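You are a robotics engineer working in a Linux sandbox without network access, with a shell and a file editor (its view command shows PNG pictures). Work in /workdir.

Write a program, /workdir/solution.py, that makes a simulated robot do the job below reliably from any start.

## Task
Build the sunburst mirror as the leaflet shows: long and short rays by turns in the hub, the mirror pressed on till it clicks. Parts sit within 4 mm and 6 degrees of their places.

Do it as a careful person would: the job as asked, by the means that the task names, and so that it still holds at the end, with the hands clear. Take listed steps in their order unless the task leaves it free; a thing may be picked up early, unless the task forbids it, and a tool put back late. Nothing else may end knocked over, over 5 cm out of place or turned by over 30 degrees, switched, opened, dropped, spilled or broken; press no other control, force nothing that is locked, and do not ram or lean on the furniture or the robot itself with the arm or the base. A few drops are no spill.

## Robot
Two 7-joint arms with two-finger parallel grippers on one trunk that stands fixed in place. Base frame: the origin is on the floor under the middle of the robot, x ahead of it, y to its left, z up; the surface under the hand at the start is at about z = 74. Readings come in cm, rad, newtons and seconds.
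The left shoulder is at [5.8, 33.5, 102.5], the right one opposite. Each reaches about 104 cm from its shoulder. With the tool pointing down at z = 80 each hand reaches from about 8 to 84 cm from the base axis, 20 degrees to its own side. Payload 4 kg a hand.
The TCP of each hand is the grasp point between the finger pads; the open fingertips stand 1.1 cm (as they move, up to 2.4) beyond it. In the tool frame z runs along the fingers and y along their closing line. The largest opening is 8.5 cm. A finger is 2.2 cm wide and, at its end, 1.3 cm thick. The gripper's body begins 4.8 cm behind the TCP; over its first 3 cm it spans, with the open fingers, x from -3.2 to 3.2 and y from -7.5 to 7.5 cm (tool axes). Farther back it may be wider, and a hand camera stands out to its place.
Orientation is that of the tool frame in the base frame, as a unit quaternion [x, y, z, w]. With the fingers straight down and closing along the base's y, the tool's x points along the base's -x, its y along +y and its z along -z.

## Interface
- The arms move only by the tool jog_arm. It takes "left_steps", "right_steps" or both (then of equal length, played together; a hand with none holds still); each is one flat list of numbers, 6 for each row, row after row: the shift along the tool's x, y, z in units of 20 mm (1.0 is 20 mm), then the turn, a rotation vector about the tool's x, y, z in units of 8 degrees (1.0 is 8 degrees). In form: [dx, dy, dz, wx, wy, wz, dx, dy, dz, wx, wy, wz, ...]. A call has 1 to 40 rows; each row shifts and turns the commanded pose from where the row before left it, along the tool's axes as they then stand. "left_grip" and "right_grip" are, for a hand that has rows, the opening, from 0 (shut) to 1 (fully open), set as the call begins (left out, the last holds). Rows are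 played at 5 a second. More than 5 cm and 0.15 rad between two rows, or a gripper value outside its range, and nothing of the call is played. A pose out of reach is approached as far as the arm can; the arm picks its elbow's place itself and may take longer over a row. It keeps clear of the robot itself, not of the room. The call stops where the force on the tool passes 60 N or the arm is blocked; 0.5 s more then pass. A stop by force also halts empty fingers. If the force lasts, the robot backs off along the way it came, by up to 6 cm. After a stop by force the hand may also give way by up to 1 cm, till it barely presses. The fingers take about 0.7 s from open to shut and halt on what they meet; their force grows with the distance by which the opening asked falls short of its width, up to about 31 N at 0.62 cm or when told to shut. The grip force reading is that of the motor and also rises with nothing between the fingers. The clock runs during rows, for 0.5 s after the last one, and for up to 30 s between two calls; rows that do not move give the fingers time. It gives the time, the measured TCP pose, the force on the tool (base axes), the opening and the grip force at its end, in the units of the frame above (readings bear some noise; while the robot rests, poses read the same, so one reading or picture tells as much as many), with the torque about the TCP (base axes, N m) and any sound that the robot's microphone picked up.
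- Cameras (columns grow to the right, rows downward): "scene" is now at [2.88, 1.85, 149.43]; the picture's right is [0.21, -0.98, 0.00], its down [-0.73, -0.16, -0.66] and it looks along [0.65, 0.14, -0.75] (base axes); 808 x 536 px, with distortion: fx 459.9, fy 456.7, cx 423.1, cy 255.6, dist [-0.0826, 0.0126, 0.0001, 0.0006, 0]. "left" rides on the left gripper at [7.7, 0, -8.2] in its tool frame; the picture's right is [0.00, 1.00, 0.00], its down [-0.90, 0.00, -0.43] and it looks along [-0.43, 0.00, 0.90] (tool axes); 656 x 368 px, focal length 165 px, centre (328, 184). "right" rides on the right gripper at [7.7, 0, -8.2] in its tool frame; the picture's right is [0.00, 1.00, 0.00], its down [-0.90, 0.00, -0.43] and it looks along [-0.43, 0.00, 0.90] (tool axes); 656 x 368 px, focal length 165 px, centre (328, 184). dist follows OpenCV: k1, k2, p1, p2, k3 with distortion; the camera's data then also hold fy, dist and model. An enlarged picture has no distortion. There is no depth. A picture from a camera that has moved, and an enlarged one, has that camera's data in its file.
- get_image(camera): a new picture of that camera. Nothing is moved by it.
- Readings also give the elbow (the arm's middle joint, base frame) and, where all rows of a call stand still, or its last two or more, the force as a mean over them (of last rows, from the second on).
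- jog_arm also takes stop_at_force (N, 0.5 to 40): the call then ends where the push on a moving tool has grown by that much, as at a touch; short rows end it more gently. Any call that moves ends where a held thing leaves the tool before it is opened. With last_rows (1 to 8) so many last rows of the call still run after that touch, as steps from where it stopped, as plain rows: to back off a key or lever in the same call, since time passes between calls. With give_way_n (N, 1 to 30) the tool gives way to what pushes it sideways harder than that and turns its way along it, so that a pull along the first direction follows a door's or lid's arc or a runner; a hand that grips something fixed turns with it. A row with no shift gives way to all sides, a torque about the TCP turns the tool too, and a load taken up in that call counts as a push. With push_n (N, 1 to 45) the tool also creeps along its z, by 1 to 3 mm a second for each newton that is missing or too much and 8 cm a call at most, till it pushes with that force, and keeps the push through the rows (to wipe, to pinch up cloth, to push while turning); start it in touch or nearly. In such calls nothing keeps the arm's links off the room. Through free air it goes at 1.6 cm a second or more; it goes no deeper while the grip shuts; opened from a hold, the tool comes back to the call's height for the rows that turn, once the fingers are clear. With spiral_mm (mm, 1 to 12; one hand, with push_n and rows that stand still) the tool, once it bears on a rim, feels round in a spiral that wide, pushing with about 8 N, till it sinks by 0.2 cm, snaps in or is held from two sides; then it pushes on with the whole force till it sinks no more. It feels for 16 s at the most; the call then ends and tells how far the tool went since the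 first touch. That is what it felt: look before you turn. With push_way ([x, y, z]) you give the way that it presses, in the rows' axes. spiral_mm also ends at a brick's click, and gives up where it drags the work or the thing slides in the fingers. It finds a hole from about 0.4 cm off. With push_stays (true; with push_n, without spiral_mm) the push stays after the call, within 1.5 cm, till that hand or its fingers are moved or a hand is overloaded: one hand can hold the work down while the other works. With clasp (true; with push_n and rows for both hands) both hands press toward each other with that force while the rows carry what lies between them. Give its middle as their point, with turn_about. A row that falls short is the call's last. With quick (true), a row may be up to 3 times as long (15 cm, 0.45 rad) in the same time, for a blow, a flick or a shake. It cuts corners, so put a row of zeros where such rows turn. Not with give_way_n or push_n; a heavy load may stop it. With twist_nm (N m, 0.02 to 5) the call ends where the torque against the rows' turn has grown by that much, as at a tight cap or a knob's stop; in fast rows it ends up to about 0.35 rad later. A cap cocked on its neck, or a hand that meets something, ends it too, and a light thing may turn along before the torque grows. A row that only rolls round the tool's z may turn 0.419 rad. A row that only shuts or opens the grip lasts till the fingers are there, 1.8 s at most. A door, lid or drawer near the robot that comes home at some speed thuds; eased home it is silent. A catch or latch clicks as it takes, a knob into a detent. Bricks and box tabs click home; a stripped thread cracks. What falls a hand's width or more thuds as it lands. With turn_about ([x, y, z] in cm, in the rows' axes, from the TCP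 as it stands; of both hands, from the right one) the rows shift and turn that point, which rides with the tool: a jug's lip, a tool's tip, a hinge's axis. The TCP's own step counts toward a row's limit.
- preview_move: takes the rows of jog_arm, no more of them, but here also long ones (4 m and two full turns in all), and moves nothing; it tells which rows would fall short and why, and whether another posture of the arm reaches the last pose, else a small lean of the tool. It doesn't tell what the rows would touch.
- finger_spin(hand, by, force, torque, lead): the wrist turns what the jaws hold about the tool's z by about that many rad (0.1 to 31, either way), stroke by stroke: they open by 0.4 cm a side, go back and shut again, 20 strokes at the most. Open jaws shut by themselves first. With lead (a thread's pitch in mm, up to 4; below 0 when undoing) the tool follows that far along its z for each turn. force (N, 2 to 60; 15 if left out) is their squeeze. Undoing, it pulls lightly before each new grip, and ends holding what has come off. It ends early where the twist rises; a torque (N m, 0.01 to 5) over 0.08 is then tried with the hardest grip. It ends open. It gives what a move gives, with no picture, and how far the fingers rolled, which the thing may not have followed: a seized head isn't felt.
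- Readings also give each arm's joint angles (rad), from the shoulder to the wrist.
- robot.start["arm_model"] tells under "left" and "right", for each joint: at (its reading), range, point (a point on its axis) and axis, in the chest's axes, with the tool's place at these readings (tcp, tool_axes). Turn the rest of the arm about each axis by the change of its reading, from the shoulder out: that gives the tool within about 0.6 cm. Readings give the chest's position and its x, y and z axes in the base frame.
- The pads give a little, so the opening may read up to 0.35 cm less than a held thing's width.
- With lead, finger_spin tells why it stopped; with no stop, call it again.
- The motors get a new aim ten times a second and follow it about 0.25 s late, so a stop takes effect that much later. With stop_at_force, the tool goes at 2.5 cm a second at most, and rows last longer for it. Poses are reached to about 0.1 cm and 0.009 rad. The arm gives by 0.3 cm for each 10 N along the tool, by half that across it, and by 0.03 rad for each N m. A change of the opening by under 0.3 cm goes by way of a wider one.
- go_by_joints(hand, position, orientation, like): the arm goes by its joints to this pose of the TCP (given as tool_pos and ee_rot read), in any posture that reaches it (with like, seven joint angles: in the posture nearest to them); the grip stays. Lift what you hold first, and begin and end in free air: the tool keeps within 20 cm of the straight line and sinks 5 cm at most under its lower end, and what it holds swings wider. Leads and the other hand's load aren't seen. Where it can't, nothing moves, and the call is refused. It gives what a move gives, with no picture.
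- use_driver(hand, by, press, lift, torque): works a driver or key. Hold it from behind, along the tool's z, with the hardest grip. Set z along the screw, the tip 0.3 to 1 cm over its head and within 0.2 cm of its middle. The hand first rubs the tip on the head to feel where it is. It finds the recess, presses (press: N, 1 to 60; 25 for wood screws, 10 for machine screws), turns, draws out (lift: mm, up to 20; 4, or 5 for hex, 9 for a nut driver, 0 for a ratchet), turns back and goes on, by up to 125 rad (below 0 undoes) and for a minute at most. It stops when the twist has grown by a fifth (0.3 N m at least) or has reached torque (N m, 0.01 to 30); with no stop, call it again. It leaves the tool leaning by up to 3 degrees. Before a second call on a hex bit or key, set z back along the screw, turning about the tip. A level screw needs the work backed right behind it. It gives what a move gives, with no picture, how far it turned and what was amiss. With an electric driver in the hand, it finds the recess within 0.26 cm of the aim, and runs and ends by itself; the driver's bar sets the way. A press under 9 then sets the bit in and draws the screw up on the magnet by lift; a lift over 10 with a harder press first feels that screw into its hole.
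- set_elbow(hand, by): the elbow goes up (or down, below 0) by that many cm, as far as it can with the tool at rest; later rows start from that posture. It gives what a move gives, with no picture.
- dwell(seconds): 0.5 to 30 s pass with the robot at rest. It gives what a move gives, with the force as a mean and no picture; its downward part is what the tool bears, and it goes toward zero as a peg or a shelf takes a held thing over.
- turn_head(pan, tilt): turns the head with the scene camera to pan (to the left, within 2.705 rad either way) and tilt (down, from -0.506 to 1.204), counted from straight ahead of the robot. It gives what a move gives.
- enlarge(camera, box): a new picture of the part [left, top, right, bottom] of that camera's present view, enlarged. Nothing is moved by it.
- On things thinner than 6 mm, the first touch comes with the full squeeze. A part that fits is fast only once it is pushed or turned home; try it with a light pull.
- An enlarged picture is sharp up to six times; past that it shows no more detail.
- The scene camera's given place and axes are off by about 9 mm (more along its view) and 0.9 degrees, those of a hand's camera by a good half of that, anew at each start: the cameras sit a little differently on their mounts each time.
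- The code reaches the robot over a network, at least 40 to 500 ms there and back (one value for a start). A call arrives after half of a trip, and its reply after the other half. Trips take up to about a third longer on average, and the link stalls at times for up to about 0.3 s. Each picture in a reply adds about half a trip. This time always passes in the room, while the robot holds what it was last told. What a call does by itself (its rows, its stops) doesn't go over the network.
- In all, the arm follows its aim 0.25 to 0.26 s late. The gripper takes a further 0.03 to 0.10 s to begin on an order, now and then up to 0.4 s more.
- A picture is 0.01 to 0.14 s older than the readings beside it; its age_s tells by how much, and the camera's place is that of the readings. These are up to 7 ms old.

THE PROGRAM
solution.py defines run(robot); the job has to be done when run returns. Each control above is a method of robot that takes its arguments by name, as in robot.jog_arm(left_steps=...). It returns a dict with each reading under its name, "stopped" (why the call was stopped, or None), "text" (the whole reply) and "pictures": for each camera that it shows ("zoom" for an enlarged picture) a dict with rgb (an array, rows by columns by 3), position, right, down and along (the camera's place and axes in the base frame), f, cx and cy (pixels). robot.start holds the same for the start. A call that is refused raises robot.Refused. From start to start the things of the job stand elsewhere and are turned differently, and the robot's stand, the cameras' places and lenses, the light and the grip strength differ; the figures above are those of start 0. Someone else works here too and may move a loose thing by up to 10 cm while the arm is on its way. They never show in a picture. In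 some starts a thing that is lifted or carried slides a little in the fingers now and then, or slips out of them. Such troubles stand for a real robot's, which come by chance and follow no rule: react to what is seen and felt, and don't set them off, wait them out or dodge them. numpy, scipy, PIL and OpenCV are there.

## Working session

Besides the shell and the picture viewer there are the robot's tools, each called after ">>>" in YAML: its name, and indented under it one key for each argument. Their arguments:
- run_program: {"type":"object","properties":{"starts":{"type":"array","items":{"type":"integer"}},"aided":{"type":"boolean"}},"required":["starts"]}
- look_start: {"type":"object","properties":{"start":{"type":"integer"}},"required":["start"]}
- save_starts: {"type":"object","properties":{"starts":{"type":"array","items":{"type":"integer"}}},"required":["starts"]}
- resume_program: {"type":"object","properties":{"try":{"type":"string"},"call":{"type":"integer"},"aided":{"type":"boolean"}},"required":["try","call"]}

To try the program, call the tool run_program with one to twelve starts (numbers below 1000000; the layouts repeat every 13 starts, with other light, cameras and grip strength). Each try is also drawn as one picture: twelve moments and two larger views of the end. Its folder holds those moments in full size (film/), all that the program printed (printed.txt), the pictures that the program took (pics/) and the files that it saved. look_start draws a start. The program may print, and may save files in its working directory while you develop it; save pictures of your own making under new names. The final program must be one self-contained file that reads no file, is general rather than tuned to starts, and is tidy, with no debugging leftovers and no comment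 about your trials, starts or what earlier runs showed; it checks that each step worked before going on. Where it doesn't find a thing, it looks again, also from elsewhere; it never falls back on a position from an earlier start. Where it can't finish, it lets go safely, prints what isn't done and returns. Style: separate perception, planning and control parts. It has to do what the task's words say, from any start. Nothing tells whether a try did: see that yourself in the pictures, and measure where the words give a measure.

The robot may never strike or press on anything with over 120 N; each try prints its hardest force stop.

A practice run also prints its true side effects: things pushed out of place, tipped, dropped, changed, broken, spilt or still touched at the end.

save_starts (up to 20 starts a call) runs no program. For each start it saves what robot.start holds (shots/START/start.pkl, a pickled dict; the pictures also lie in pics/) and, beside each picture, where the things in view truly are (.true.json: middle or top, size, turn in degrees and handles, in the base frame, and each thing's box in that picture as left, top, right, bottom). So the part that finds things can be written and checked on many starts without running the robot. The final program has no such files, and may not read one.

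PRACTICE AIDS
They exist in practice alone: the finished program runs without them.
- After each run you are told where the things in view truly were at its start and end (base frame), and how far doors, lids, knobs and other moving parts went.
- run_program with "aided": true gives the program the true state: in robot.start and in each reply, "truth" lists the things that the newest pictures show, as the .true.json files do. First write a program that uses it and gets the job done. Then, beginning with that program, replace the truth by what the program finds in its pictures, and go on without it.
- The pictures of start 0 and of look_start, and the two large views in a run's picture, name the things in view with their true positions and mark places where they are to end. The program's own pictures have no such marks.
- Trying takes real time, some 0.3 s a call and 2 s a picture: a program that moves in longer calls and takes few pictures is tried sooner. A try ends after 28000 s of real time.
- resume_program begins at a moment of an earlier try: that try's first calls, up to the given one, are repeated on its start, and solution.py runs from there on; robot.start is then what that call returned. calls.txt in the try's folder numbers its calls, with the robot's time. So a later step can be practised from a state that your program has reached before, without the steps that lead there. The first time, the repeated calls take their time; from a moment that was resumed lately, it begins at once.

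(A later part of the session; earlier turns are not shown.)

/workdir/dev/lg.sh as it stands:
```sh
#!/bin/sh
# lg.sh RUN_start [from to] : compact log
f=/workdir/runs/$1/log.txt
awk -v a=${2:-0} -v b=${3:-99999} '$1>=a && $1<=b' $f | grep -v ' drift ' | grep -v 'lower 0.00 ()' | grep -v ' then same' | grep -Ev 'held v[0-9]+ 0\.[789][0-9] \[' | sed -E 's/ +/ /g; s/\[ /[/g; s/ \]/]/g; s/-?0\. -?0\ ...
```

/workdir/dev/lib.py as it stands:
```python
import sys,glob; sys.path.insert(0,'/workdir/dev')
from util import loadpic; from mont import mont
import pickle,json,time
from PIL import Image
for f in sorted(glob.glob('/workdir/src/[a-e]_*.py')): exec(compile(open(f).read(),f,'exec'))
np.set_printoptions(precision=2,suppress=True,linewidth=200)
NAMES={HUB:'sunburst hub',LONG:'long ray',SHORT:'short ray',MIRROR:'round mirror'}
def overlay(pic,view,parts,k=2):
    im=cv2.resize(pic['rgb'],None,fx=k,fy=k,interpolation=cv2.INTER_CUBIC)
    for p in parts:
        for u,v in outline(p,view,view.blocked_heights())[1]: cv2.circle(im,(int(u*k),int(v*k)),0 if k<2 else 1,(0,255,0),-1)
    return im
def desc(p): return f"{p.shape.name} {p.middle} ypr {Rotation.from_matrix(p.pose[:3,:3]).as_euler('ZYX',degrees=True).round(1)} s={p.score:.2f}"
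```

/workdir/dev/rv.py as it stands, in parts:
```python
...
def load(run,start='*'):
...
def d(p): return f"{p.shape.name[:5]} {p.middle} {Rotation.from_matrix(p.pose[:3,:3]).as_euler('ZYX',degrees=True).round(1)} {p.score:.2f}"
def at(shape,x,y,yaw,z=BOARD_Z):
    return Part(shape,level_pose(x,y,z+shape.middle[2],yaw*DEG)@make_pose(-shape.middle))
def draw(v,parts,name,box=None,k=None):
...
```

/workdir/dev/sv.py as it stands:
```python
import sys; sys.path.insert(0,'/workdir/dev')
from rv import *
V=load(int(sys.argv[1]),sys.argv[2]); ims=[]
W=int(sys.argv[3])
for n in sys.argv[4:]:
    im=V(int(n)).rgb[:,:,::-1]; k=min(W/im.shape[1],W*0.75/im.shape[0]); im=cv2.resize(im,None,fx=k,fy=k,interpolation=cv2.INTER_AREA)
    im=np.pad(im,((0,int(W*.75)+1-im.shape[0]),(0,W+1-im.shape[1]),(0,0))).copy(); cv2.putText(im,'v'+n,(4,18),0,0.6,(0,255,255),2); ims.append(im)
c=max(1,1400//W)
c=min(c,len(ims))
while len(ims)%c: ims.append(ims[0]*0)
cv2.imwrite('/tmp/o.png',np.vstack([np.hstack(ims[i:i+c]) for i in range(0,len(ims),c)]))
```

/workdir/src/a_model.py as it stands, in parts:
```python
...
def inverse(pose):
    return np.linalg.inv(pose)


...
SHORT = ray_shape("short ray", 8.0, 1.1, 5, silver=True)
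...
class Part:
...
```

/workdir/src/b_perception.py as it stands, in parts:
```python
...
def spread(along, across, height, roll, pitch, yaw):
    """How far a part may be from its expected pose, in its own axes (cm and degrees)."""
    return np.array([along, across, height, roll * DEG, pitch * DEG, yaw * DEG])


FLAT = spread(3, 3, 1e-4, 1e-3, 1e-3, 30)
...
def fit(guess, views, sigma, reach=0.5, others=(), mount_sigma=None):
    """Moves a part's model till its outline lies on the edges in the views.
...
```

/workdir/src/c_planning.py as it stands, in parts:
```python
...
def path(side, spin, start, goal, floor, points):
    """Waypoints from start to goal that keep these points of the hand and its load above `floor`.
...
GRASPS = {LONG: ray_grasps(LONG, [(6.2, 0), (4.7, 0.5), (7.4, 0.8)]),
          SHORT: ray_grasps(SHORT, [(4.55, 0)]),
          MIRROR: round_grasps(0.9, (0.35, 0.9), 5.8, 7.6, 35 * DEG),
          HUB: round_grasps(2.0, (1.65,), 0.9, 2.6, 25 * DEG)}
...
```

```bash
cd /workdir; python3 dev/sv.py 16 17 350 103 104 105 106 107 109 113 115; cp /tmp/o.png /tmp/o1.png; python3 dev/sv.py 16 18 350 180 181 182 186 187 190 191 196;  W=220 dev/lg.sh 016_start17 617 660
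```

```text
 617.9 lower 5.34 () stop
 627.0 review [115, 116] -short [55.56 -2.54 79.69] [91. 11. -1.] 0.00; +short [55.41 -1.74 75.5] [96. ] 0.91
 627.0 PLAN v117 left short [55.41 -1.74 75.5] [96. ] 0.91 -> seat [59.49 5.02 75.5] -132 cost 0.0 grasp [4.55 0. 2.67] roll 0.00
 651.4 shut 1.4
 651.4 took v119 1.4 short [55.6 -1.65 75.5] [96. ] 0.80 off [-0.04 0.01 -0.26]
```

View /tmp/o1.png

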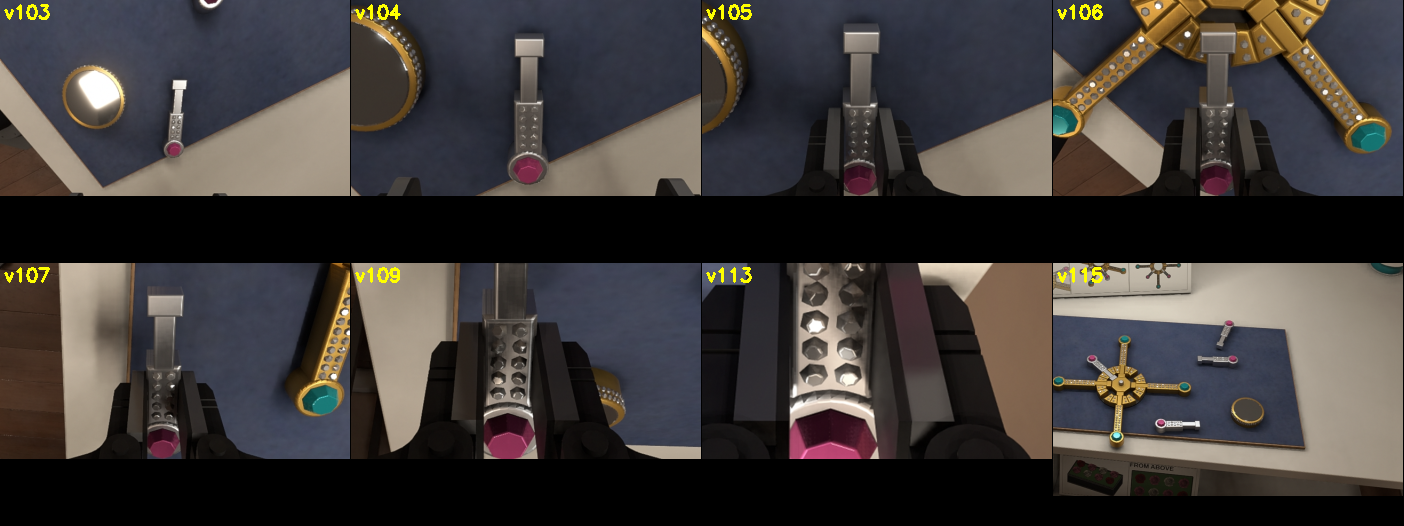

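View /tmp/o.png

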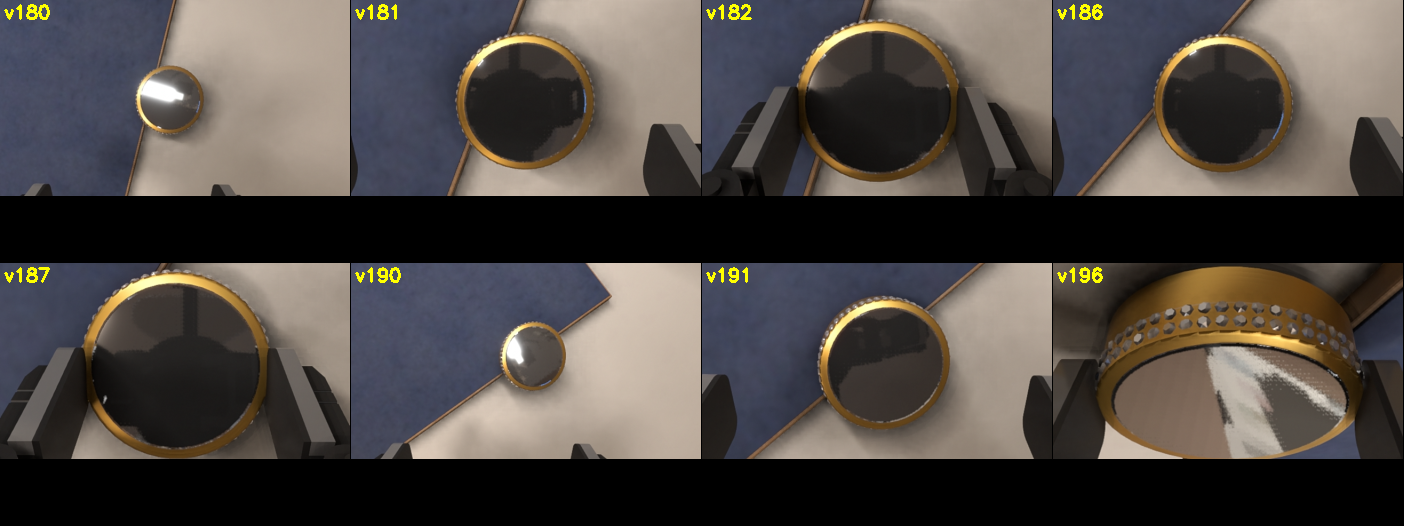

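```bash
cd /workdir; grep -A3 "533.9" runs/016_start17/log.txt | cut -c1-200; cat > /tmp/d17.py <<'E'
import sys; sys.path.insert(0,'/workdir/dev')
from rv import *
V=load(16,17); v4,v5,v6=V(104),V(105),V(106)
p=fit(at(SHORT,65.74,-20.11,-119),[v4],FLAT,0.4); print(d(p))
a=fit(p,[v5],FLAT,0.3); print('take',d(a),(inverse(v5.tool)@a.pose)[:3,3])
g=Part(SHORT,v5.tool@inverse(GRASPS[SHORT][0].hold))
g=[x for x in GRASPS[SHORT] if x.plain and x.seats and x.cost==0][0]
q=Part(SHORT,v5.tool@inverse(g.hold)); print('nominal',d(q))
for r in (.3,.15): b=fit(q,[v5],FLAT,r); print(r,d(b))
b=fit(q,[v5],spread(.3,.03,1e-4,1e-3,1e-3,.5),.3); print('tight',d(b))
cv2.imwrite('/tmp/o.png',np.hstack([draw(v4,[p],None,(228,0,428,368),2),draw(v5,[a],None,(200,0,400,368),2),draw(v5,[b],None,(200,0,400,368),2)]))
E
python3 /tmp/d17.py; grep -h took runs/01[3-6]*/log.txt | grep -E "long|short" | sed -E 's/.*off//; s/[][]//g' | awk '{n++; x+=$1; y+=$2; z+=$3; xx+=$1*$1; yy+=$2*$2; zz+=$3*$3; if ($2^2>0.006) printf "%s ", $2} END{print ""; print n, x/n,y/n,z/n, sqrt(xx/n), sqrt(yy/n), sqrt(zz/n)}'
```

```text
 533.9 PLAN v103 right short [ 65.74 -20.11  75.5 ] [-119.    0.    0.] 0.91 -> seat [59.49  5.02 75.5 ] -132 cost 0.0 grasp [4.55 0.   2.67] x[-1.  0.  0.] roll 0.00
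 539.3    drift right [ 0.11  0.32 -0.2 ] 0.007 at [ 61.4  -21.78  85.47] [58.51  1.04  0.86] [0.023, 0.813, -0.346, 1.319, 0.29, 1.054, 0.668]
 544.1    drift right [ 0.28 -0.18  0.08] 0.005 at [ 65.54 -20.62  81.97] [61.99  1.07  0.87] [0.051, 0.948, -0.326, 1.143, 0.3, 1.096, 0.691]
 544.1  then same short [ 65.78 -20.13  75.5 ] [-118.    0.   -0.] 0.75
short [ 65.78 -20.14  75.5 ] [-118.3    0.    -0. ] 0.72
take short [ 65.65 -20.07  75.5 ] [-122.1    0.    -0. ] 0.31 [4.7  0.53 2.81]
nominal short [ 65.35 -20.09  75.61] [-118.2    0.4   -0.2] 0.00
0.3 short [ 65.43 -19.87  75.61] [-118.4    0.4   -0.2] 0.70
0.15 short [ 65.4  -19.97  75.61] [-118.1    0.4   -0.2] 0.49
tight short [ 65.44 -19.87  75.61] [-118.2    0.4   -0.2] 0.70
-0.13 0.11 0.11 0.25 0.08 0.11 -0.14 -0.1 -0.17 -0.08 0.14 -0.1 0.08 -0.08 0.11 -0.16 -0.09 -0.11 0.09 -0.2 0.13 -0.13 -0.13 -0.1 0.09 
221 -0.00638009 0.0021267 -0.0262896 0.103707 0.0480337 0.104892
```

View /tmp/o.png

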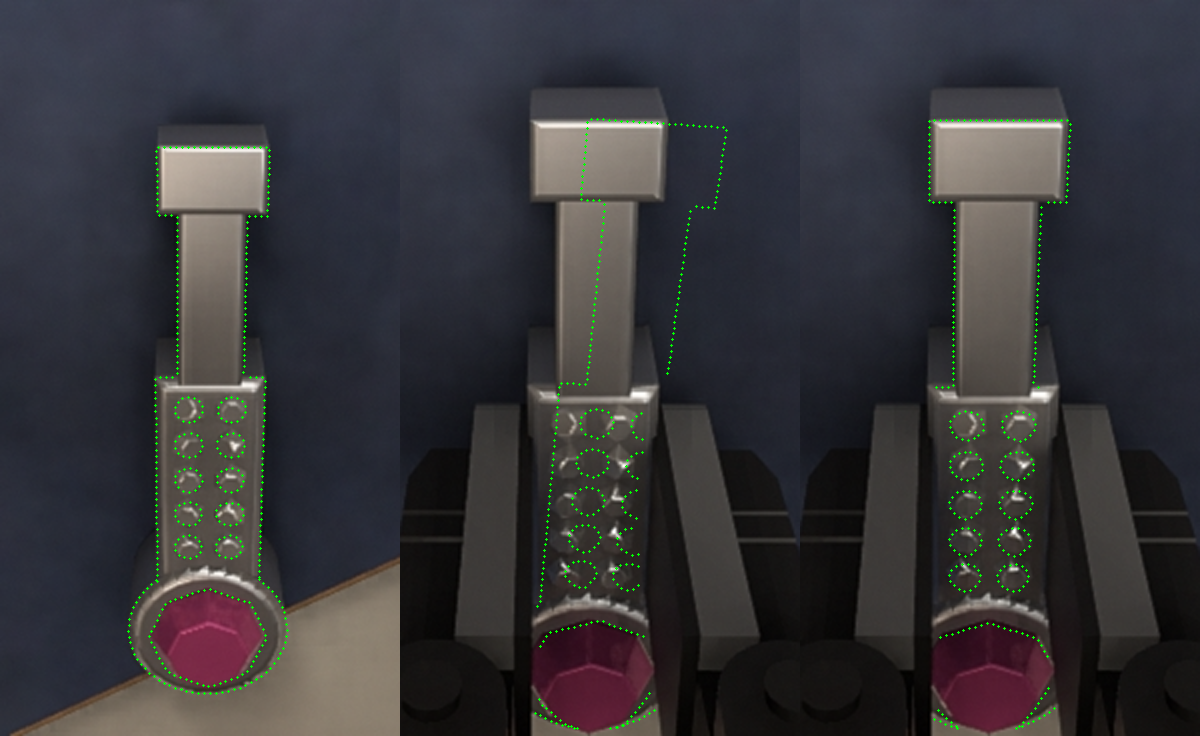

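```bash
cd /workdir && wc -l src/*.py && cat dev/build.sh && cat dev/ed.py && free -m
```

```text
  226 src/a_model.py
  482 src/b_perception.py
  532 src/c_planning.py
  200 src/d_control.py
  398 src/e_job.py
 1838 total
#!/bin/sh
cd /workdir; cat src/[a-e]_*.py > solution.py; [ "$1" = final ] || cat dev/hooks.py >> solution.py
mkdir -p /tmp/chk && cp solution.py /tmp/chk/ && cd /tmp/chk && python3 -c "import solution" && wc -l solution.py
class F:
    def __init__(s,n):
        import glob; s.p=glob.glob(f'/workdir/src/{n}_*.py')[0] if len(n)==1 else n; s.t=open(s.p).read()
    def sub(s,old,new,n=1):
        assert s.t.count(old)==n or (n==0 and s.t.count(old)),(old,s.t.count(old)); s.t=s.t.replace(old,new); return s
    def between(s,start,end,new):
        i=s.t.index(start); j=s.t.index(end,i); s.t=s.t[:i]+new+s.t[j:]; return s
    def __enter__(s): return s
    def __exit__(s,*e):
        if not e[0]: open(s.p,'w').write(s.t)
               total        used        free      shared  buff/cache   available
Mem:            3987         361        3429          13         420        3625
Swap:              0           0           0
```

```bash
cd /workdir && cat src/e_job.py
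```

```text
# ======================================================================================
# The job
# ======================================================================================

TABLE_MIDDLE = np.array([70.0, 8.0, TABLE_Z])
MAX_STEPS, MAX_DEAD_ENDS = 45, 3
SCENE_SLACK = 0.7       # the scene camera overrules a hand's measurement only beyond this
HOVER = 1.45            # over its place, where a part just clears the hub
HOME = {LONG: 0.55, SHORT: 0.55, MIRROR: 0.42}      # a part that stops higher has met a rim
NUDGES = [(0, 0), (0, 0), (0.08, 0), (-0.08, 0), (0, 0.08), (0, -0.08), (0.16, 0), (-0.16, 0)]


def around(point, radius):
    return at_height(circle(radius, 12, point[:2]), point[2])


def close_up(part):
    """Points that frame a part, with room for it to have slid."""
    return np.vstack([around(end, 1.0) for end in part.ends] + part.pieces())


def tiles(area, columns, rows=1, overlap=7.0):
    """Overlapping pieces of an area, each large enough to hold any part that is near it."""
    low, high = np.asarray(area)
    size = (high - low) / [rows, columns]
    return [(np.maximum(low + size * cell - overlap, low), np.minimum(low + size * (cell + 1) + overlap, high))
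            for cell in np.array(list(np.ndindex(rows, columns)))]


class Job:
    """Looks, moves one part, checks it and looks again, till the mirror is on."""

    def __init__(self, robot):
        self.link = Link(robot)
        self.head = Head(self.link)
        self.arms = {side: Arm(self.link, side) for side in SIDES}
        self.bench = Bench(level_pose(*TABLE_MIDDLE[:2], BOARD_Z, 0))
        self.uncalibrated = list(SIDES)
        self.landmarks = []     # parts as the hands saw them, till the scene camera is set by them
        self.aligned = False
        self.dead_ends = 0

    def build(self):
        for _ in range(MAX_STEPS):
            try:
                self.park()
                if not self.step():
                    return
            except Setback as setback:
                print(f"Setback: {setback}.")
                self.recover()

    def step(self):
        """Does the next thing that is to be done; returns whether to go on."""
        bench = self.bench
        if not self.aligned:
            self.get_bearings()
        self.survey()
        if self.link.clicked:
            return False
        transfer = next_transfer(bench) if bench.hub else None
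        if transfer:
            self.perform(transfer)
        else:
            self.dead_ends += 1
            self.look_closer()
        return self.dead_ends < MAX_DEAD_ENDS

    # ----- Looking -----

    def review(self, views, held=None, slack=0.0, area=None):
        review(self.bench.parts, views, self.bench, area or self.bench.area, held, slack)
        self.bench.recount()

    def find_board(self):
        for aside in (0, 30, -30):
            middle = TABLE_MIDDLE + [0, aside, 0]
            self.head.face(middle)
            area = (middle[:2] - [28, 60], middle[:2] + [28, 60])
            board = find_board(self.head.look(area), area)
            if board is not None:
                self.bench.board = board
                return
        raise Setback("the board is not in sight")

    def get_bearings(self):
        """Finds the board and sets all three cameras right."""
        bench = self.bench
        self.find_board()
        for side in list(self.uncalibrated):
            bench.parts.clear()
            self.review([self.head.look(tile) for tile in tiles(bench.area, 2)])
            self.calibrate(self.arms[side])
            self.uncalibrated.remove(side)
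            self.park()
        bench.parts.clear()
        views = [self.head.look(tile) for tile in tiles(bench.area, 2)]
        self.review(views)
        mount = calibrate_scene(views[0], bench.parts, [part for part in self.landmarks if tilt_of(part.pose) < 0.01])
        if mount is None:
            self.uncalibrated, self.landmarks = list(SIDES), []
            raise Setback("the cameras do not agree")
        self.head.camera.mount = mount
        self.find_board()
        bench.parts.clear()
        self.aligned = True

    def calibrate(self, arm):
        """Finds how a hand's camera sits, from views all round one part."""
        bench = self.bench
        target = calibration_target(bench, arm.side)
        if target is None:
            raise Setback("no part is in sight")
        shape, middle = target.shape, target.middle
        bench.misses[arm.side, shape] += 1

        def sight(pose, radius, within):
            arm.travel(pose, bench.skyline() + 3)
            view = arm.look(around(middle, radius))
            parts = find_parts(view, bench, (middle[:2] - 20, middle[:2] + 20), [shape])
            part = min(parts, key=lambda part: norm(part.middle - middle), default=None)
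            if part is None or norm(part.middle - middle) > within:
                raise Setback(f"the {shape.name} is not where it was seen")
            return view, part

        arm.grip(FULL_OPENING)
        overview, target = sight(overview_pose(arm.side, middle), 19, 15)
        # The height at which the part seems to lie shows how far the camera is off along its view.
        depth_error = (middle[2] - target.middle[2]) / overview.pose[2, 2]
        arm.camera.mount = overview.mount @ make_pose((0, 0, depth_error))
        middle = target.middle + depth_error * overview.pose[:3, 2]
        close = [sight(pose, shape.radius + 3, 4) for pose in calibration_poses(arm.side, middle)]
        target = calibrate_hand(*zip(*close, (overview, target)))
        if target.score < 0.7:
            raise Setback(f"the views of the {shape.name} do not agree")
        arm.camera.mount = overview.mount
        self.landmarks = [part for part in self.landmarks if norm(part.middle - target.middle) > 2] + [target]
        review(self.landmarks, [overview], bench, (middle[:2] - 25, middle[:2] + 25), target, 0.5)

    def survey(self):
        """Checks all parts with the scene camera, and searches for those that are missing."""
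        bench = self.bench
        self.review([self.head.look(tile) for tile in tiles(bench.area, 2)], slack=SCENE_SLACK)
        if bench.missing:
            self.search()
        for shape, count in KIT.items():
            for surplus in sorted(bench.of_kind(shape), key=lambda part: -part.score)[count:]:
                bench.parts.remove(surplus)

    def search(self):
        """Looks closer and farther out with the scene camera, then with the hands from above."""
        bench = self.bench
        self.find_board()
        low, high = bench.area
        wide = (low - [0, 18], high + [8, 18])
        for tile in tiles(wide, 4, 2):
            if bench.missing:
                self.review([self.head.look(tile)], slack=SCENE_SLACK, area=wide)
        for side, sign in SIDES.items():
            for x, y in ((-9, 8), (-9, 28), (7, 28), (7, 8)):
                if bench.missing:
                    self.inspect(self.arms[side], transform(bench.board, (x, sign * y, 0)))
            self.park()

    def look_closer(self):
        """Measures each loose part with the nearer hand's camera."""
        for part in self.bench.loose():
            self.inspect(self.arms[nearer_side(part.middle)], part.middle)
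            self.park()

    def inspect(self, arm, point):
        """Measures all that lies round a point from above."""
        arm.travel(overview_pose(arm.side, point), self.bench.skyline() + 2)
        arm.grip(FULL_OPENING)
        self.review([arm.look(around(point, 15))])

    def watch_load(self, arm):
        """Checks in a close view how the load lies in the hand."""
        part = arm.load
        part.pose = arm.aim @ inverse(arm.hold)
        view = arm.look(close_up(part))
        part.pose = view.tool @ inverse(arm.hold)
        seen = follow_held(part, view)
        if seen.score < POOR_SCORE:
            raise Setback(f"the {part.shape.name} has shifted in the fingers")
        part.pose, arm.hold = seen.pose, inverse(seen.pose) @ view.tool

    # ----- Handling -----

    def perform(self, transfer):
        bench, arm = self.bench, self.arms[transfer.side]
        try:
            transfer = self.approach(arm, transfer)
            self.take(arm, transfer)
            if transfer.part.shape is HUB:
                self.slide_hub(arm, transfer.goal)
            elif transfer.seat:
                self.seat(arm, transfer.goal)
            else:
                self.lay_down(arm, transfer.goal)
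        except Setback:
            bench.misses[arm.side, transfer.grasp] += 1
            raise

    def over(self, arm, pose):
        """The tool pose, raised till the hand and its load clear all parts."""
        return within_reach(arm.side, above(pose, arm.points, self.bench.skyline(arm.load) + 1))

    def go_over(self, arm, pose):
        arm.travel(self.over(arm, pose), self.bench.skyline(arm.load) + 1)

    def approach(self, arm, transfer):
        """Measures a part from two places; returns the transfer as planned anew."""
        bench, part = self.bench, transfer.part
        aside = min((make_pose((-3, y, -8)) for y in (-3, 3)),
                    key=lambda shift: (part.pose @ transfer.grasp.approach @ shift)[0, 3])
        vantage = within_reach(arm.side, part.pose @ transfer.grasp.approach @ aside)
        arm.travel(self.over(arm, vantage), bench.skyline() + 2)
        arm.grip(FULL_OPENING)
        first = arm.look(around(part.middle, part.shape.radius + 6))
        self.review([first])
        part = bench.nearest(part.shape, part.middle, 3)
        if part is None or bench.hub is None:
            raise Setback(f"the {transfer.part.shape.name} is not where it was seen")
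        transfer = self.replan(arm, part)
        self.go_over(arm, shifted(part.pose @ transfer.grasp.approach, UP * 4.5))
        second = arm.look(around(part.middle, part.shape.radius + 1.5))
        seen = locate(part, [second, first], bench, bench.parts, 0.4)
        if seen.score < GOOD_SCORE:
            bench.parts.remove(part)
            raise Setback(f"the {part.shape.name} has moved")
        part.pose = seen.pose
        return self.replan(arm, part)

    def replan(self, arm, part):
        transfer = next_transfer(self.bench, [arm.side], part)
        if transfer is None:
            raise Setback(f"the plan for the {part.shape.name} does not stand a closer look")
        return transfer

    def take(self, arm, transfer):
        part, grasp = transfer.part, transfer.grasp
        goal = part.pose @ grasp.approach
        arm.grasp = grasp
        arm.grip(grasp.opening)
        self.go_over(arm, goal)
        if arm.lower(goal) > 0.35:
            raise Setback(f"the fingers met something beside the {part.shape.name}")
        arm.grip(0)
        if abs(arm.opening - grasp.width) > 0.35:
            raise Setback(f"the fingers did not close on the {part.shape.name}")
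        view = arm.look(close_up(part))
        squared = Part(part.shape, goal @ inverse(grasp.hold))
        undisturbed = np.allclose(squared.pose, part.pose) and tilt_of(part.pose) < 0.5 * DEG
        seen = fit(squared, [view], FLAT if undisturbed else SQUARED, 0.3, neighbours(part, self.bench.parts))
        part.pose, part.score = seen.pose, max(seen.score, 0.8)
        arm.load, arm.hold = part, inverse(seen.pose) @ view.tool
        self.link.clicked = False

    def carry(self, arm, goal, points):
        """Brings the load over a goal and brings the bench up to date with what lies there."""
        self.go_over(arm, goal @ level_hold(arm.hold))
        self.watch_load(arm)
        self.review([arm.look(points)], held=arm.load)

    def seat(self, arm, goal):
        """Lowers the load into its place on the hub; a mirror is pressed till it clicks."""
        bench, part = self.bench, arm.load
        self.carry(arm, goal, np.vstack([around(bench.hub.middle, 7), around(transform(goal, part.shape.middle), 7)]))
        if bench.hub is None:
            raise Setback("the hub is not where it was seen")
        if part.shape in RAYS:
            goal = min(open_places(bench, part.shape), key=lambda place: abs(wrap(yaw_of(place) - yaw_of(goal))))
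        else:
            goal = bench.place_for(Part(part.shape, goal))
        self.go_over(arm, self.seating_pose(arm, goal, (0, 0, HOVER)))
        for nudge in NUDGES:
            goal = self.line_up(arm, goal)
            arm.move(self.seating_pose(arm, goal, (*nudge, HOVER)))
            arm.lower(self.seating_pose(arm, goal, (*nudge, -0.1)), 3.0, 0.1)
            self.watch_load(arm)
            home = (part.ends - Part(part.shape, goal).ends)[:, 2].max() < HOME[part.shape]
            if self.press(arm) if home and part.shape is MIRROR else home:
                break
            arm.rise(0.5)
        else:
            raise Setback(f"the {part.shape.name} does not go in")
        part.pose = goal
        bench.note_seated(part)
        arm.let_go()
        self.inspect(arm, bench.hub.middle)

    def seating_pose(self, arm, goal, offset):
        """The tool pose that holds the load at an offset from its place, if the hand can get there."""
        bench, part = self.bench, arm.load
        if bench.in_lane(part.shape, goal, part, 0.15):
            raise Setback(f"the place for the {part.shape.name} is no longer free")
        if not can_seat(bench, arm.side, part, arm.grasp, goal @ arm.hold):
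            raise Setback(f"the {part.shape.name} cannot be seated as it lies in the fingers")
        return goal @ make_pose(offset) @ arm.hold

    def line_up(self, arm, goal):
        """Holds the load just over its place, as measured; returns that place."""
        part = arm.load
        for _ in range(3):
            arm.move(self.seating_pose(arm, goal, (0, 0, HOVER)), stride=0.7)
            goal = self.measure_place(arm)
            if norm(part.ends - Part(part.shape, goal).ends - HOVER * UP).max() < 0.4:
                break
        return goal

    def measure_place(self, arm):
        """Measures the load and the hub from one spot; returns the place for the load."""
        bench, hub = self.bench, self.bench.hub
        self.watch_load(arm)
        seen = fit(hub, [arm.look(around(hub.middle, 5.3))], FLAT, 0.3, neighbours(hub, bench.parts))
        if seen.score < GOOD_SCORE:
            raise Setback("the hub has moved")
        bench.move(hub, seen.pose)
        return bench.place_for(arm.load)

    def press(self, arm):
        """Presses the mirror down, a little harder each time; returns whether it has clicked."""
        for force in (10, 18, 28):
            if not self.link.clicked:
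                arm.lower(shifted(arm.aim, -1.3 * UP), force, 0.1)
        return self.link.clicked

    def lay_down(self, arm, goal):
        """Lays the load on the board, after a look at whether the spot is free."""
        bench, part = self.bench, arm.load
        for _ in range(4):
            if goal is None:
                break
            self.carry(arm, goal, around(transform(goal, part.shape.middle), part.shape.radius + 4))
            others = footprints(other for other in bench.parts if other is not part)
            pose = above(shifted(goal @ level_hold(arm.hold), -3 * UP), arm.points, BOARD_Z)
            if spacing(Part(part.shape, goal).footprint(), others) > 2 and reachable(arm.side, pose):
                self.go_over(arm, pose)
                if arm.lower(shifted(pose, -0.15 * UP)) < 0.8:
                    part.pose = goal
                    return arm.let_go()
            goal = plan_put_down(bench, arm.side, part, arm.hold)
        raise Setback(f"there is no free spot for the {part.shape.name}")

    def slide_hub(self, arm, goal):
        """Slides the hub by its peg, with the rays that are in it."""
        bench, hub = self.bench, arm.load
        arm.move(shifted(goal @ arm.hold, 0.03 * UP), stride=0.5, stop_at_force=15)
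        bench.move(hub, goal)
        arm.let_go()
        self.inspect(arm, hub.middle)

    def park(self):
        for arm in self.arms.values():
            arm.park(self.bench.skyline() + 2)

    def recover(self):
        """Empties the hands gently and takes them off the work."""
        bench = self.bench
        for arm in self.arms.values():
            if norm(arm.aim[:3, 3] - park_pose(arm.side)[:3, 3]) < 3:
                continue
            part = arm.load
            if part and part.shape is not HUB and not self.link.clicked:
                with suppress(Setback):
                    self.lay_down(arm, plan_put_down(bench, arm.side, part, arm.hold))
            with suppress(Setback):
                if arm.load:
                    arm.lower(shifted(arm.aim, (TABLE_Z - arm.aim[2, 3]) * UP))
                    arm.let_go()
                elif arm.grasp and arm.aim[2, 3] < bench.skyline() + 3:
                    arm.let_go()

    def report(self):
        bench = self.bench
        seated = bench.seated()
        undone = [f"{KIT[shape] - sum(part.shape is shape for part in seated)} x {shape.name} not in place"
                  for shape in (LONG, SHORT, MIRROR) if sum(part.shape is shape for part in seated) < KIT[shape]]
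        undone += [f"{count} x {shape.name} not found" for shape, count in bench.missing.items()]
        if not self.link.clicked:
            undone.append("the mirror has not clicked")
        if undone:
            print("Not done: " + "; ".join(undone) + ".")
        else:
            distance, angle = np.max([bench.misfit(part) for part in seated], 0)
            print(f"Done: the mirror has clicked and all parts sit within {10 * distance:.1f} mm "
                  f"and {angle / DEG:.1f} degrees of their places.")


def run(robot):
    job = Job(robot)
    job.build()
    with suppress(Setback):
        job.park()
    job.report()
```

```bash
cd /workdir && cat src/d_control.py && cat dev/probe11.py
```

```text
# ======================================================================================
# Control
# ======================================================================================

ROW_SHIFT, ROW_TURN, MAX_ROWS = 2.0, 8 * DEG, 40
STILL = [0.0] * 6
CAMERA_IN_TOOL = make_pose((7.7, 0, -8.15), (0, -25.5 * DEG, 0)) @ level_pose(0, 0, 0, np.pi / 2)
SCATTER = 0.045         # of the tool about its commanded pose


class Setback(Exception):
    """A step did not go as planned; the bench has to be looked at again."""


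class Link:
    """Passes calls on to the robot and listens in every reply for the mirror's click."""

    def __init__(self, robot):
        self.robot = robot
        self.start = robot.start
        self.clicked = False

    def call(self, name, **arguments):
        try:
            reply = getattr(self.robot, name)(**arguments)
        except self.robot.Refused as refusal:
            raise Setback(f"{name} was refused ({refusal})") from refusal
        self.clicked |= any(line.startswith("heard") and ("snap" in line or "click" in line)
                            for line in reply["text"].splitlines())
        return reply


class Camera:
    """Takes enlarged pictures and keeps the corrections of its mount and its colours."""

    def __init__(self, link, name):
        self.link, self.name = link, name
        self.mount = np.eye(4)
        picture = link.start["pictures"][name]
        self.first_pose, self.cast = camera_pose(picture), colour_cast(picture)
        self.focal, self.centre = picture["f"], np.array([picture["cx"], picture["cy"]])
        self.size = np.array(picture["rgb"].shape[1::-1])

    def view_of(self, points, given):
        """A view of these points from the camera at its given pose."""
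        local = transform(inverse(given @ self.mount), points)
        pixels = self.centre + self.focal * local[:, :2] / np.maximum(local[:, 2:], 1)
        low = np.clip(pixels.min(0), 0, self.size - 40)
        high = np.clip(pixels.max(0), low + 40, self.size)
        reply = self.link.call("enlarge", camera=self.name, box=[int(edge) for edge in (*low, *high)])
        return View(reply["pictures"]["zoom"], self.mount, self.cast)


class Head:
    """The head with the scene camera."""

    def __init__(self, link):
        self.link = link
        self.camera = Camera(link, "scene")
        self.pose = self.camera.first_pose

    def face(self, point):
        x, y, z = point - self.pose[:3, 3]
        pan, tilt = np.arctan2(y, x), min(np.arctan2(-z, np.hypot(x, y)), 1.2)
        self.link.call("turn_head", pan=float(pan), tilt=float(tilt))
        self.pose = camera_pose(self.link.call("get_image", camera="scene")["pictures"]["scene"])

    def look(self, area):
        (x0, y0), (x1, y1) = area
        return self.camera.view_of([(x, y, BOARD_Z) for x in (x0, x1) for y in (y0, y1)], self.pose)


class Arm:
    """One arm with its hand and camera."""

    def __init__(self, link, side):
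        self.link, self.side = link, side
        self.camera = Camera(link, side)
        self.reply = link.start
        self.aim = self.measured        # estimate of the commanded pose
        self.doubt = 1.0                # variance of that estimate
        self.load = None                # the part in the hand
        self.grasp = None               # the way it was taken
        self.hold = None                # the tool's pose in that part's frame

    def reading(self, name):
        return self.reply[f"{self.side}_{name}"]

    @property
    def measured(self):
        return make_pose(self.reading("tool_pos"), Rotation.from_quat(self.reading("ee_rot")).as_rotvec())

    @property
    def opening(self):
        return self.reading("gripper_width")

    @property
    def points(self):
        """Points of the hand and its load, in the tool frame."""
        points = hand_points(self.opening, self.opening)
        if self.load:
            points = np.vstack([points, transform(inverse(self.hold), np.vstack(self.load.shape.solids))])
        return points

    def jog(self, rows, opening=None, **options):
        options[f"{self.side}_steps"] = [float(number) for row in rows for number in row]
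        if opening is not None:
            options[f"{self.side}_grip"] = float(np.clip(opening / FULL_OPENING, 0, 1))
        self.reply = self.link.call("jog_arm", **options)

    def follow(self, waypoints, stride=4.0, **options):
        """Moves through the waypoints in straight lines; returns whether the last was reached."""
        rows = []
        for waypoint in waypoints:
            step = inverse(self.aim) @ waypoint
            shift, turn = step[:3, 3], turn_of(step)
            count = int(np.ceil(max(norm(shift) / stride, norm(turn) / 0.14) - 1e-4))
            for done in range(count):
                turned = Rotation.from_rotvec(-turn * done / count)
                rows.append([*turned.apply(shift) / count / ROW_SHIFT, *turn / count / ROW_TURN])
            self.aim = waypoint.copy()
        self.doubt += 0.01 ** 2 + (0.003 * norm(self.aim[:3, 3] - self.measured[:3, 3])) ** 2
        rows += [STILL, STILL]
        for first in range(0, len(rows), MAX_ROWS):
            self.jog(rows[first:first + MAX_ROWS], **options)
            if self.reply["stopped"]:
                break
        arrived = self.settle()
        if self.load and self.opening < self.grasp.width - 0.45:
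            name, self.load = self.load.shape.name, None
            raise Setback(f"the {name} slipped out of the {self.side} hand")
        return arrived and not self.reply["stopped"]

    def settle(self):
        """Takes over the measured pose as far as it departs from the aim; true if it hardly does."""
        drift = self.measured[:3, 3] - self.aim[:3, 3]
        twist = norm(turn_of(inverse(self.aim) @ self.measured))
        if twist > 0.025 or norm(drift[:2]) > 0.3:
            self.aim, self.doubt = self.measured, 1.0
        elif self.reply["stopped"] or abs(drift[2]) > 0.25:
            self.aim = shifted(self.aim, UP * drift)
        return norm(drift) < 0.45 and twist < 0.035

    def move(self, goal, **options):
        if not self.follow([goal], **options):
            raise Setback(f"the {self.side} arm was held up")

    def travel(self, goal, floor):
        """Goes to a pose over everything that is lower than `floor`."""
        for _ in range(3):
            spin = -SIDES[self.side] * self.reading("joint angles")[6]
            if self.follow(path(self.side, spin, self.aim, goal, floor, self.points)):
                return
            if norm(self.reading("force")) > 10:
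                break
        raise Setback(f"the {self.side} arm did not get through")

    def lower(self, goal, force=4.0, stride=0.2):
        """Feels its way down to a pose; returns how far above it the hand stopped."""
        self.follow([goal], stride, stop_at_force=force)
        return self.aim[2, 3] - goal[2, 3]

    def rise(self, height):
        self.follow([within_reach(self.side, shifted(self.aim, UP * height))], stride=0.7)

    def grip(self, opening):
        self.jog([STILL], opening)
        self.jog([STILL] * 2)

    def let_go(self):
        self.load = None
        self.grip(self.grasp.opening)
        self.rise(3)

    def park(self, floor):
        """Goes out of the way, and there into its usual posture."""
        goal = park_pose(self.side)
        joints = elbow_up_joints(self.side, goal)
        if self.aim[2, 3] < 100 and norm(self.aim[:3, 3] - goal[:3, 3]) > 3:
            self.travel(goal, floor)
        if np.abs(self.reading("joint angles") - joints).max() > 0.6:
            self.reply = self.link.call(
                "go_by_joints", hand=self.side, position=goal[:3, 3].tolist(), like=joints.tolist(),
                orientation=Rotation.from_matrix(goal[:3, :3]).as_quat().tolist())
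            self.aim, self.doubt = self.measured, 1.0
        if norm(self.aim[:3, 3] - goal[:3, 3]) > 3:
            self.travel(goal, floor)

    def look(self, points):
        """A view of these points from the hand's camera, which also tells where the tool is."""
        view = self.camera.view_of(points, self.aim @ CAMERA_IN_TOOL)
        view.tool = view.given @ inverse(CAMERA_IN_TOOL)
        view.hidden = [transform(view.tool, piece) for piece in hand_pieces(self.opening)]
        error = inverse(self.aim) @ view.tool
        gain = self.doubt / (self.doubt + SCATTER ** 2)
        self.aim = self.aim @ make_pose(gain * error[:3, 3], max(gain, 0.5) * turn_of(error))
        self.doubt *= 1 - gain
        return view
def restore(robot,side,mount,shape,hub,yaw):
    robot.start['pictures']={c:robot.get_image(camera=c)['pictures'][c] for c in ('left','right','scene')}
    job=Job(robot); arm=job.arms[side]; arm.camera.cast=0.; job.aligned=True
    arm.camera.mount=make_pose(mount[:3],np.array(mount[3:])*DEG)
    b=job.bench; b.parts=[Part(HUB,level_pose(hub[0],hub[1],BOARD_Z,hub[2]*DEG))]
    part=Part(shape,level_pose(0,0,0,yaw*DEG),0.8); goal=b.place_for(part); part.pose=shifted(goal,UP*HOVER); b.parts.append(part)
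    v=arm.look(close_up(part)); part.pose=fit(part,[v],FLAT,0.3).pose
    arm.load,arm.hold,arm.grasp=part,inverse(part.pose)@v.tool,GRASPS[shape][0]
    return job,arm,goal
def extra(a): return [l[:90] for l in a.reply['text'].split('\n') if not l.startswith(('left_','right_','chest','head','time','left joints','right joints'))]
def down(a): return (-a.aim[2,:3]).tolist()
def spiral(a,n,mm): a.jog([STILL]*3,push_n=n,spiral_mm=mm,push_way=down(a))
def wiggle(a,n,r,**o):
    pts=[(0,0)]+[r*min(1,k/4)*np.array([np.cos(k*np.pi/4),np.sin(k*np.pi/4)]) for k in range(1,17)]+[(0,0)]*3
    rows=[[*(a.aim[:3,:3].T@np.r_[d,0]/2),0,0,0] for d in np.diff(np.array(pts),axis=0)]
    a.jog(rows,push_n=n,push_way=down(a),**o)
def give(a,n): a.jog([STILL]*10,push_n=n,give_way_n=1,push_way=down(a))
def trial(job,arm,goal,name,off,fn):
    goal=job.line_up(arm,goal); h0=job.bench.hub.pose.copy(); H0=arm.hold.copy()
    arm.move(job.seating_pose(arm,goal,(*off,HOVER))); d=arm.lower(job.seating_pose(arm,goal,(*off,-0.1)),3.0,0.1)
    s=f'{name} {off} first {d:.2f}'
    if d>0.5:
        t0=arm.reply['time_s']; fn(arm); arm.aim,arm.doubt=arm.measured,1.0; F=arm.reading('force'); ex=extra(arm); t=arm.reply['time_s']-t0
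        job.watch_load(arm); E=inverse(goal)@arm.load.pose; S=arm.hold@inverse(H0)
        s+=f' -> {E[:3,3]} F {F} {t:.0f}s slid {S[:3,3]} {turn_of(S)[1]/DEG:.1f} {[e[:45] for e in ex if "since" not in e]}'
    arm.rise(HOVER+0.2-(arm.aim@inverse(arm.hold))[2,3]+BOARD_Z); goal=job.measure_place(arm); D=inverse(h0)@job.bench.hub.pose
    print(s,f'hub {norm(D[:2,3]):.2f} {yaw_of(D)/DEG:.1f}',flush=True)
    return goal
def run(robot):
    job,arm,goal=restore(robot,*CASE)
    for off in OFFS:
        for name,fn in WAYS: goal=trial(job,arm,goal,name,off,fn)
```

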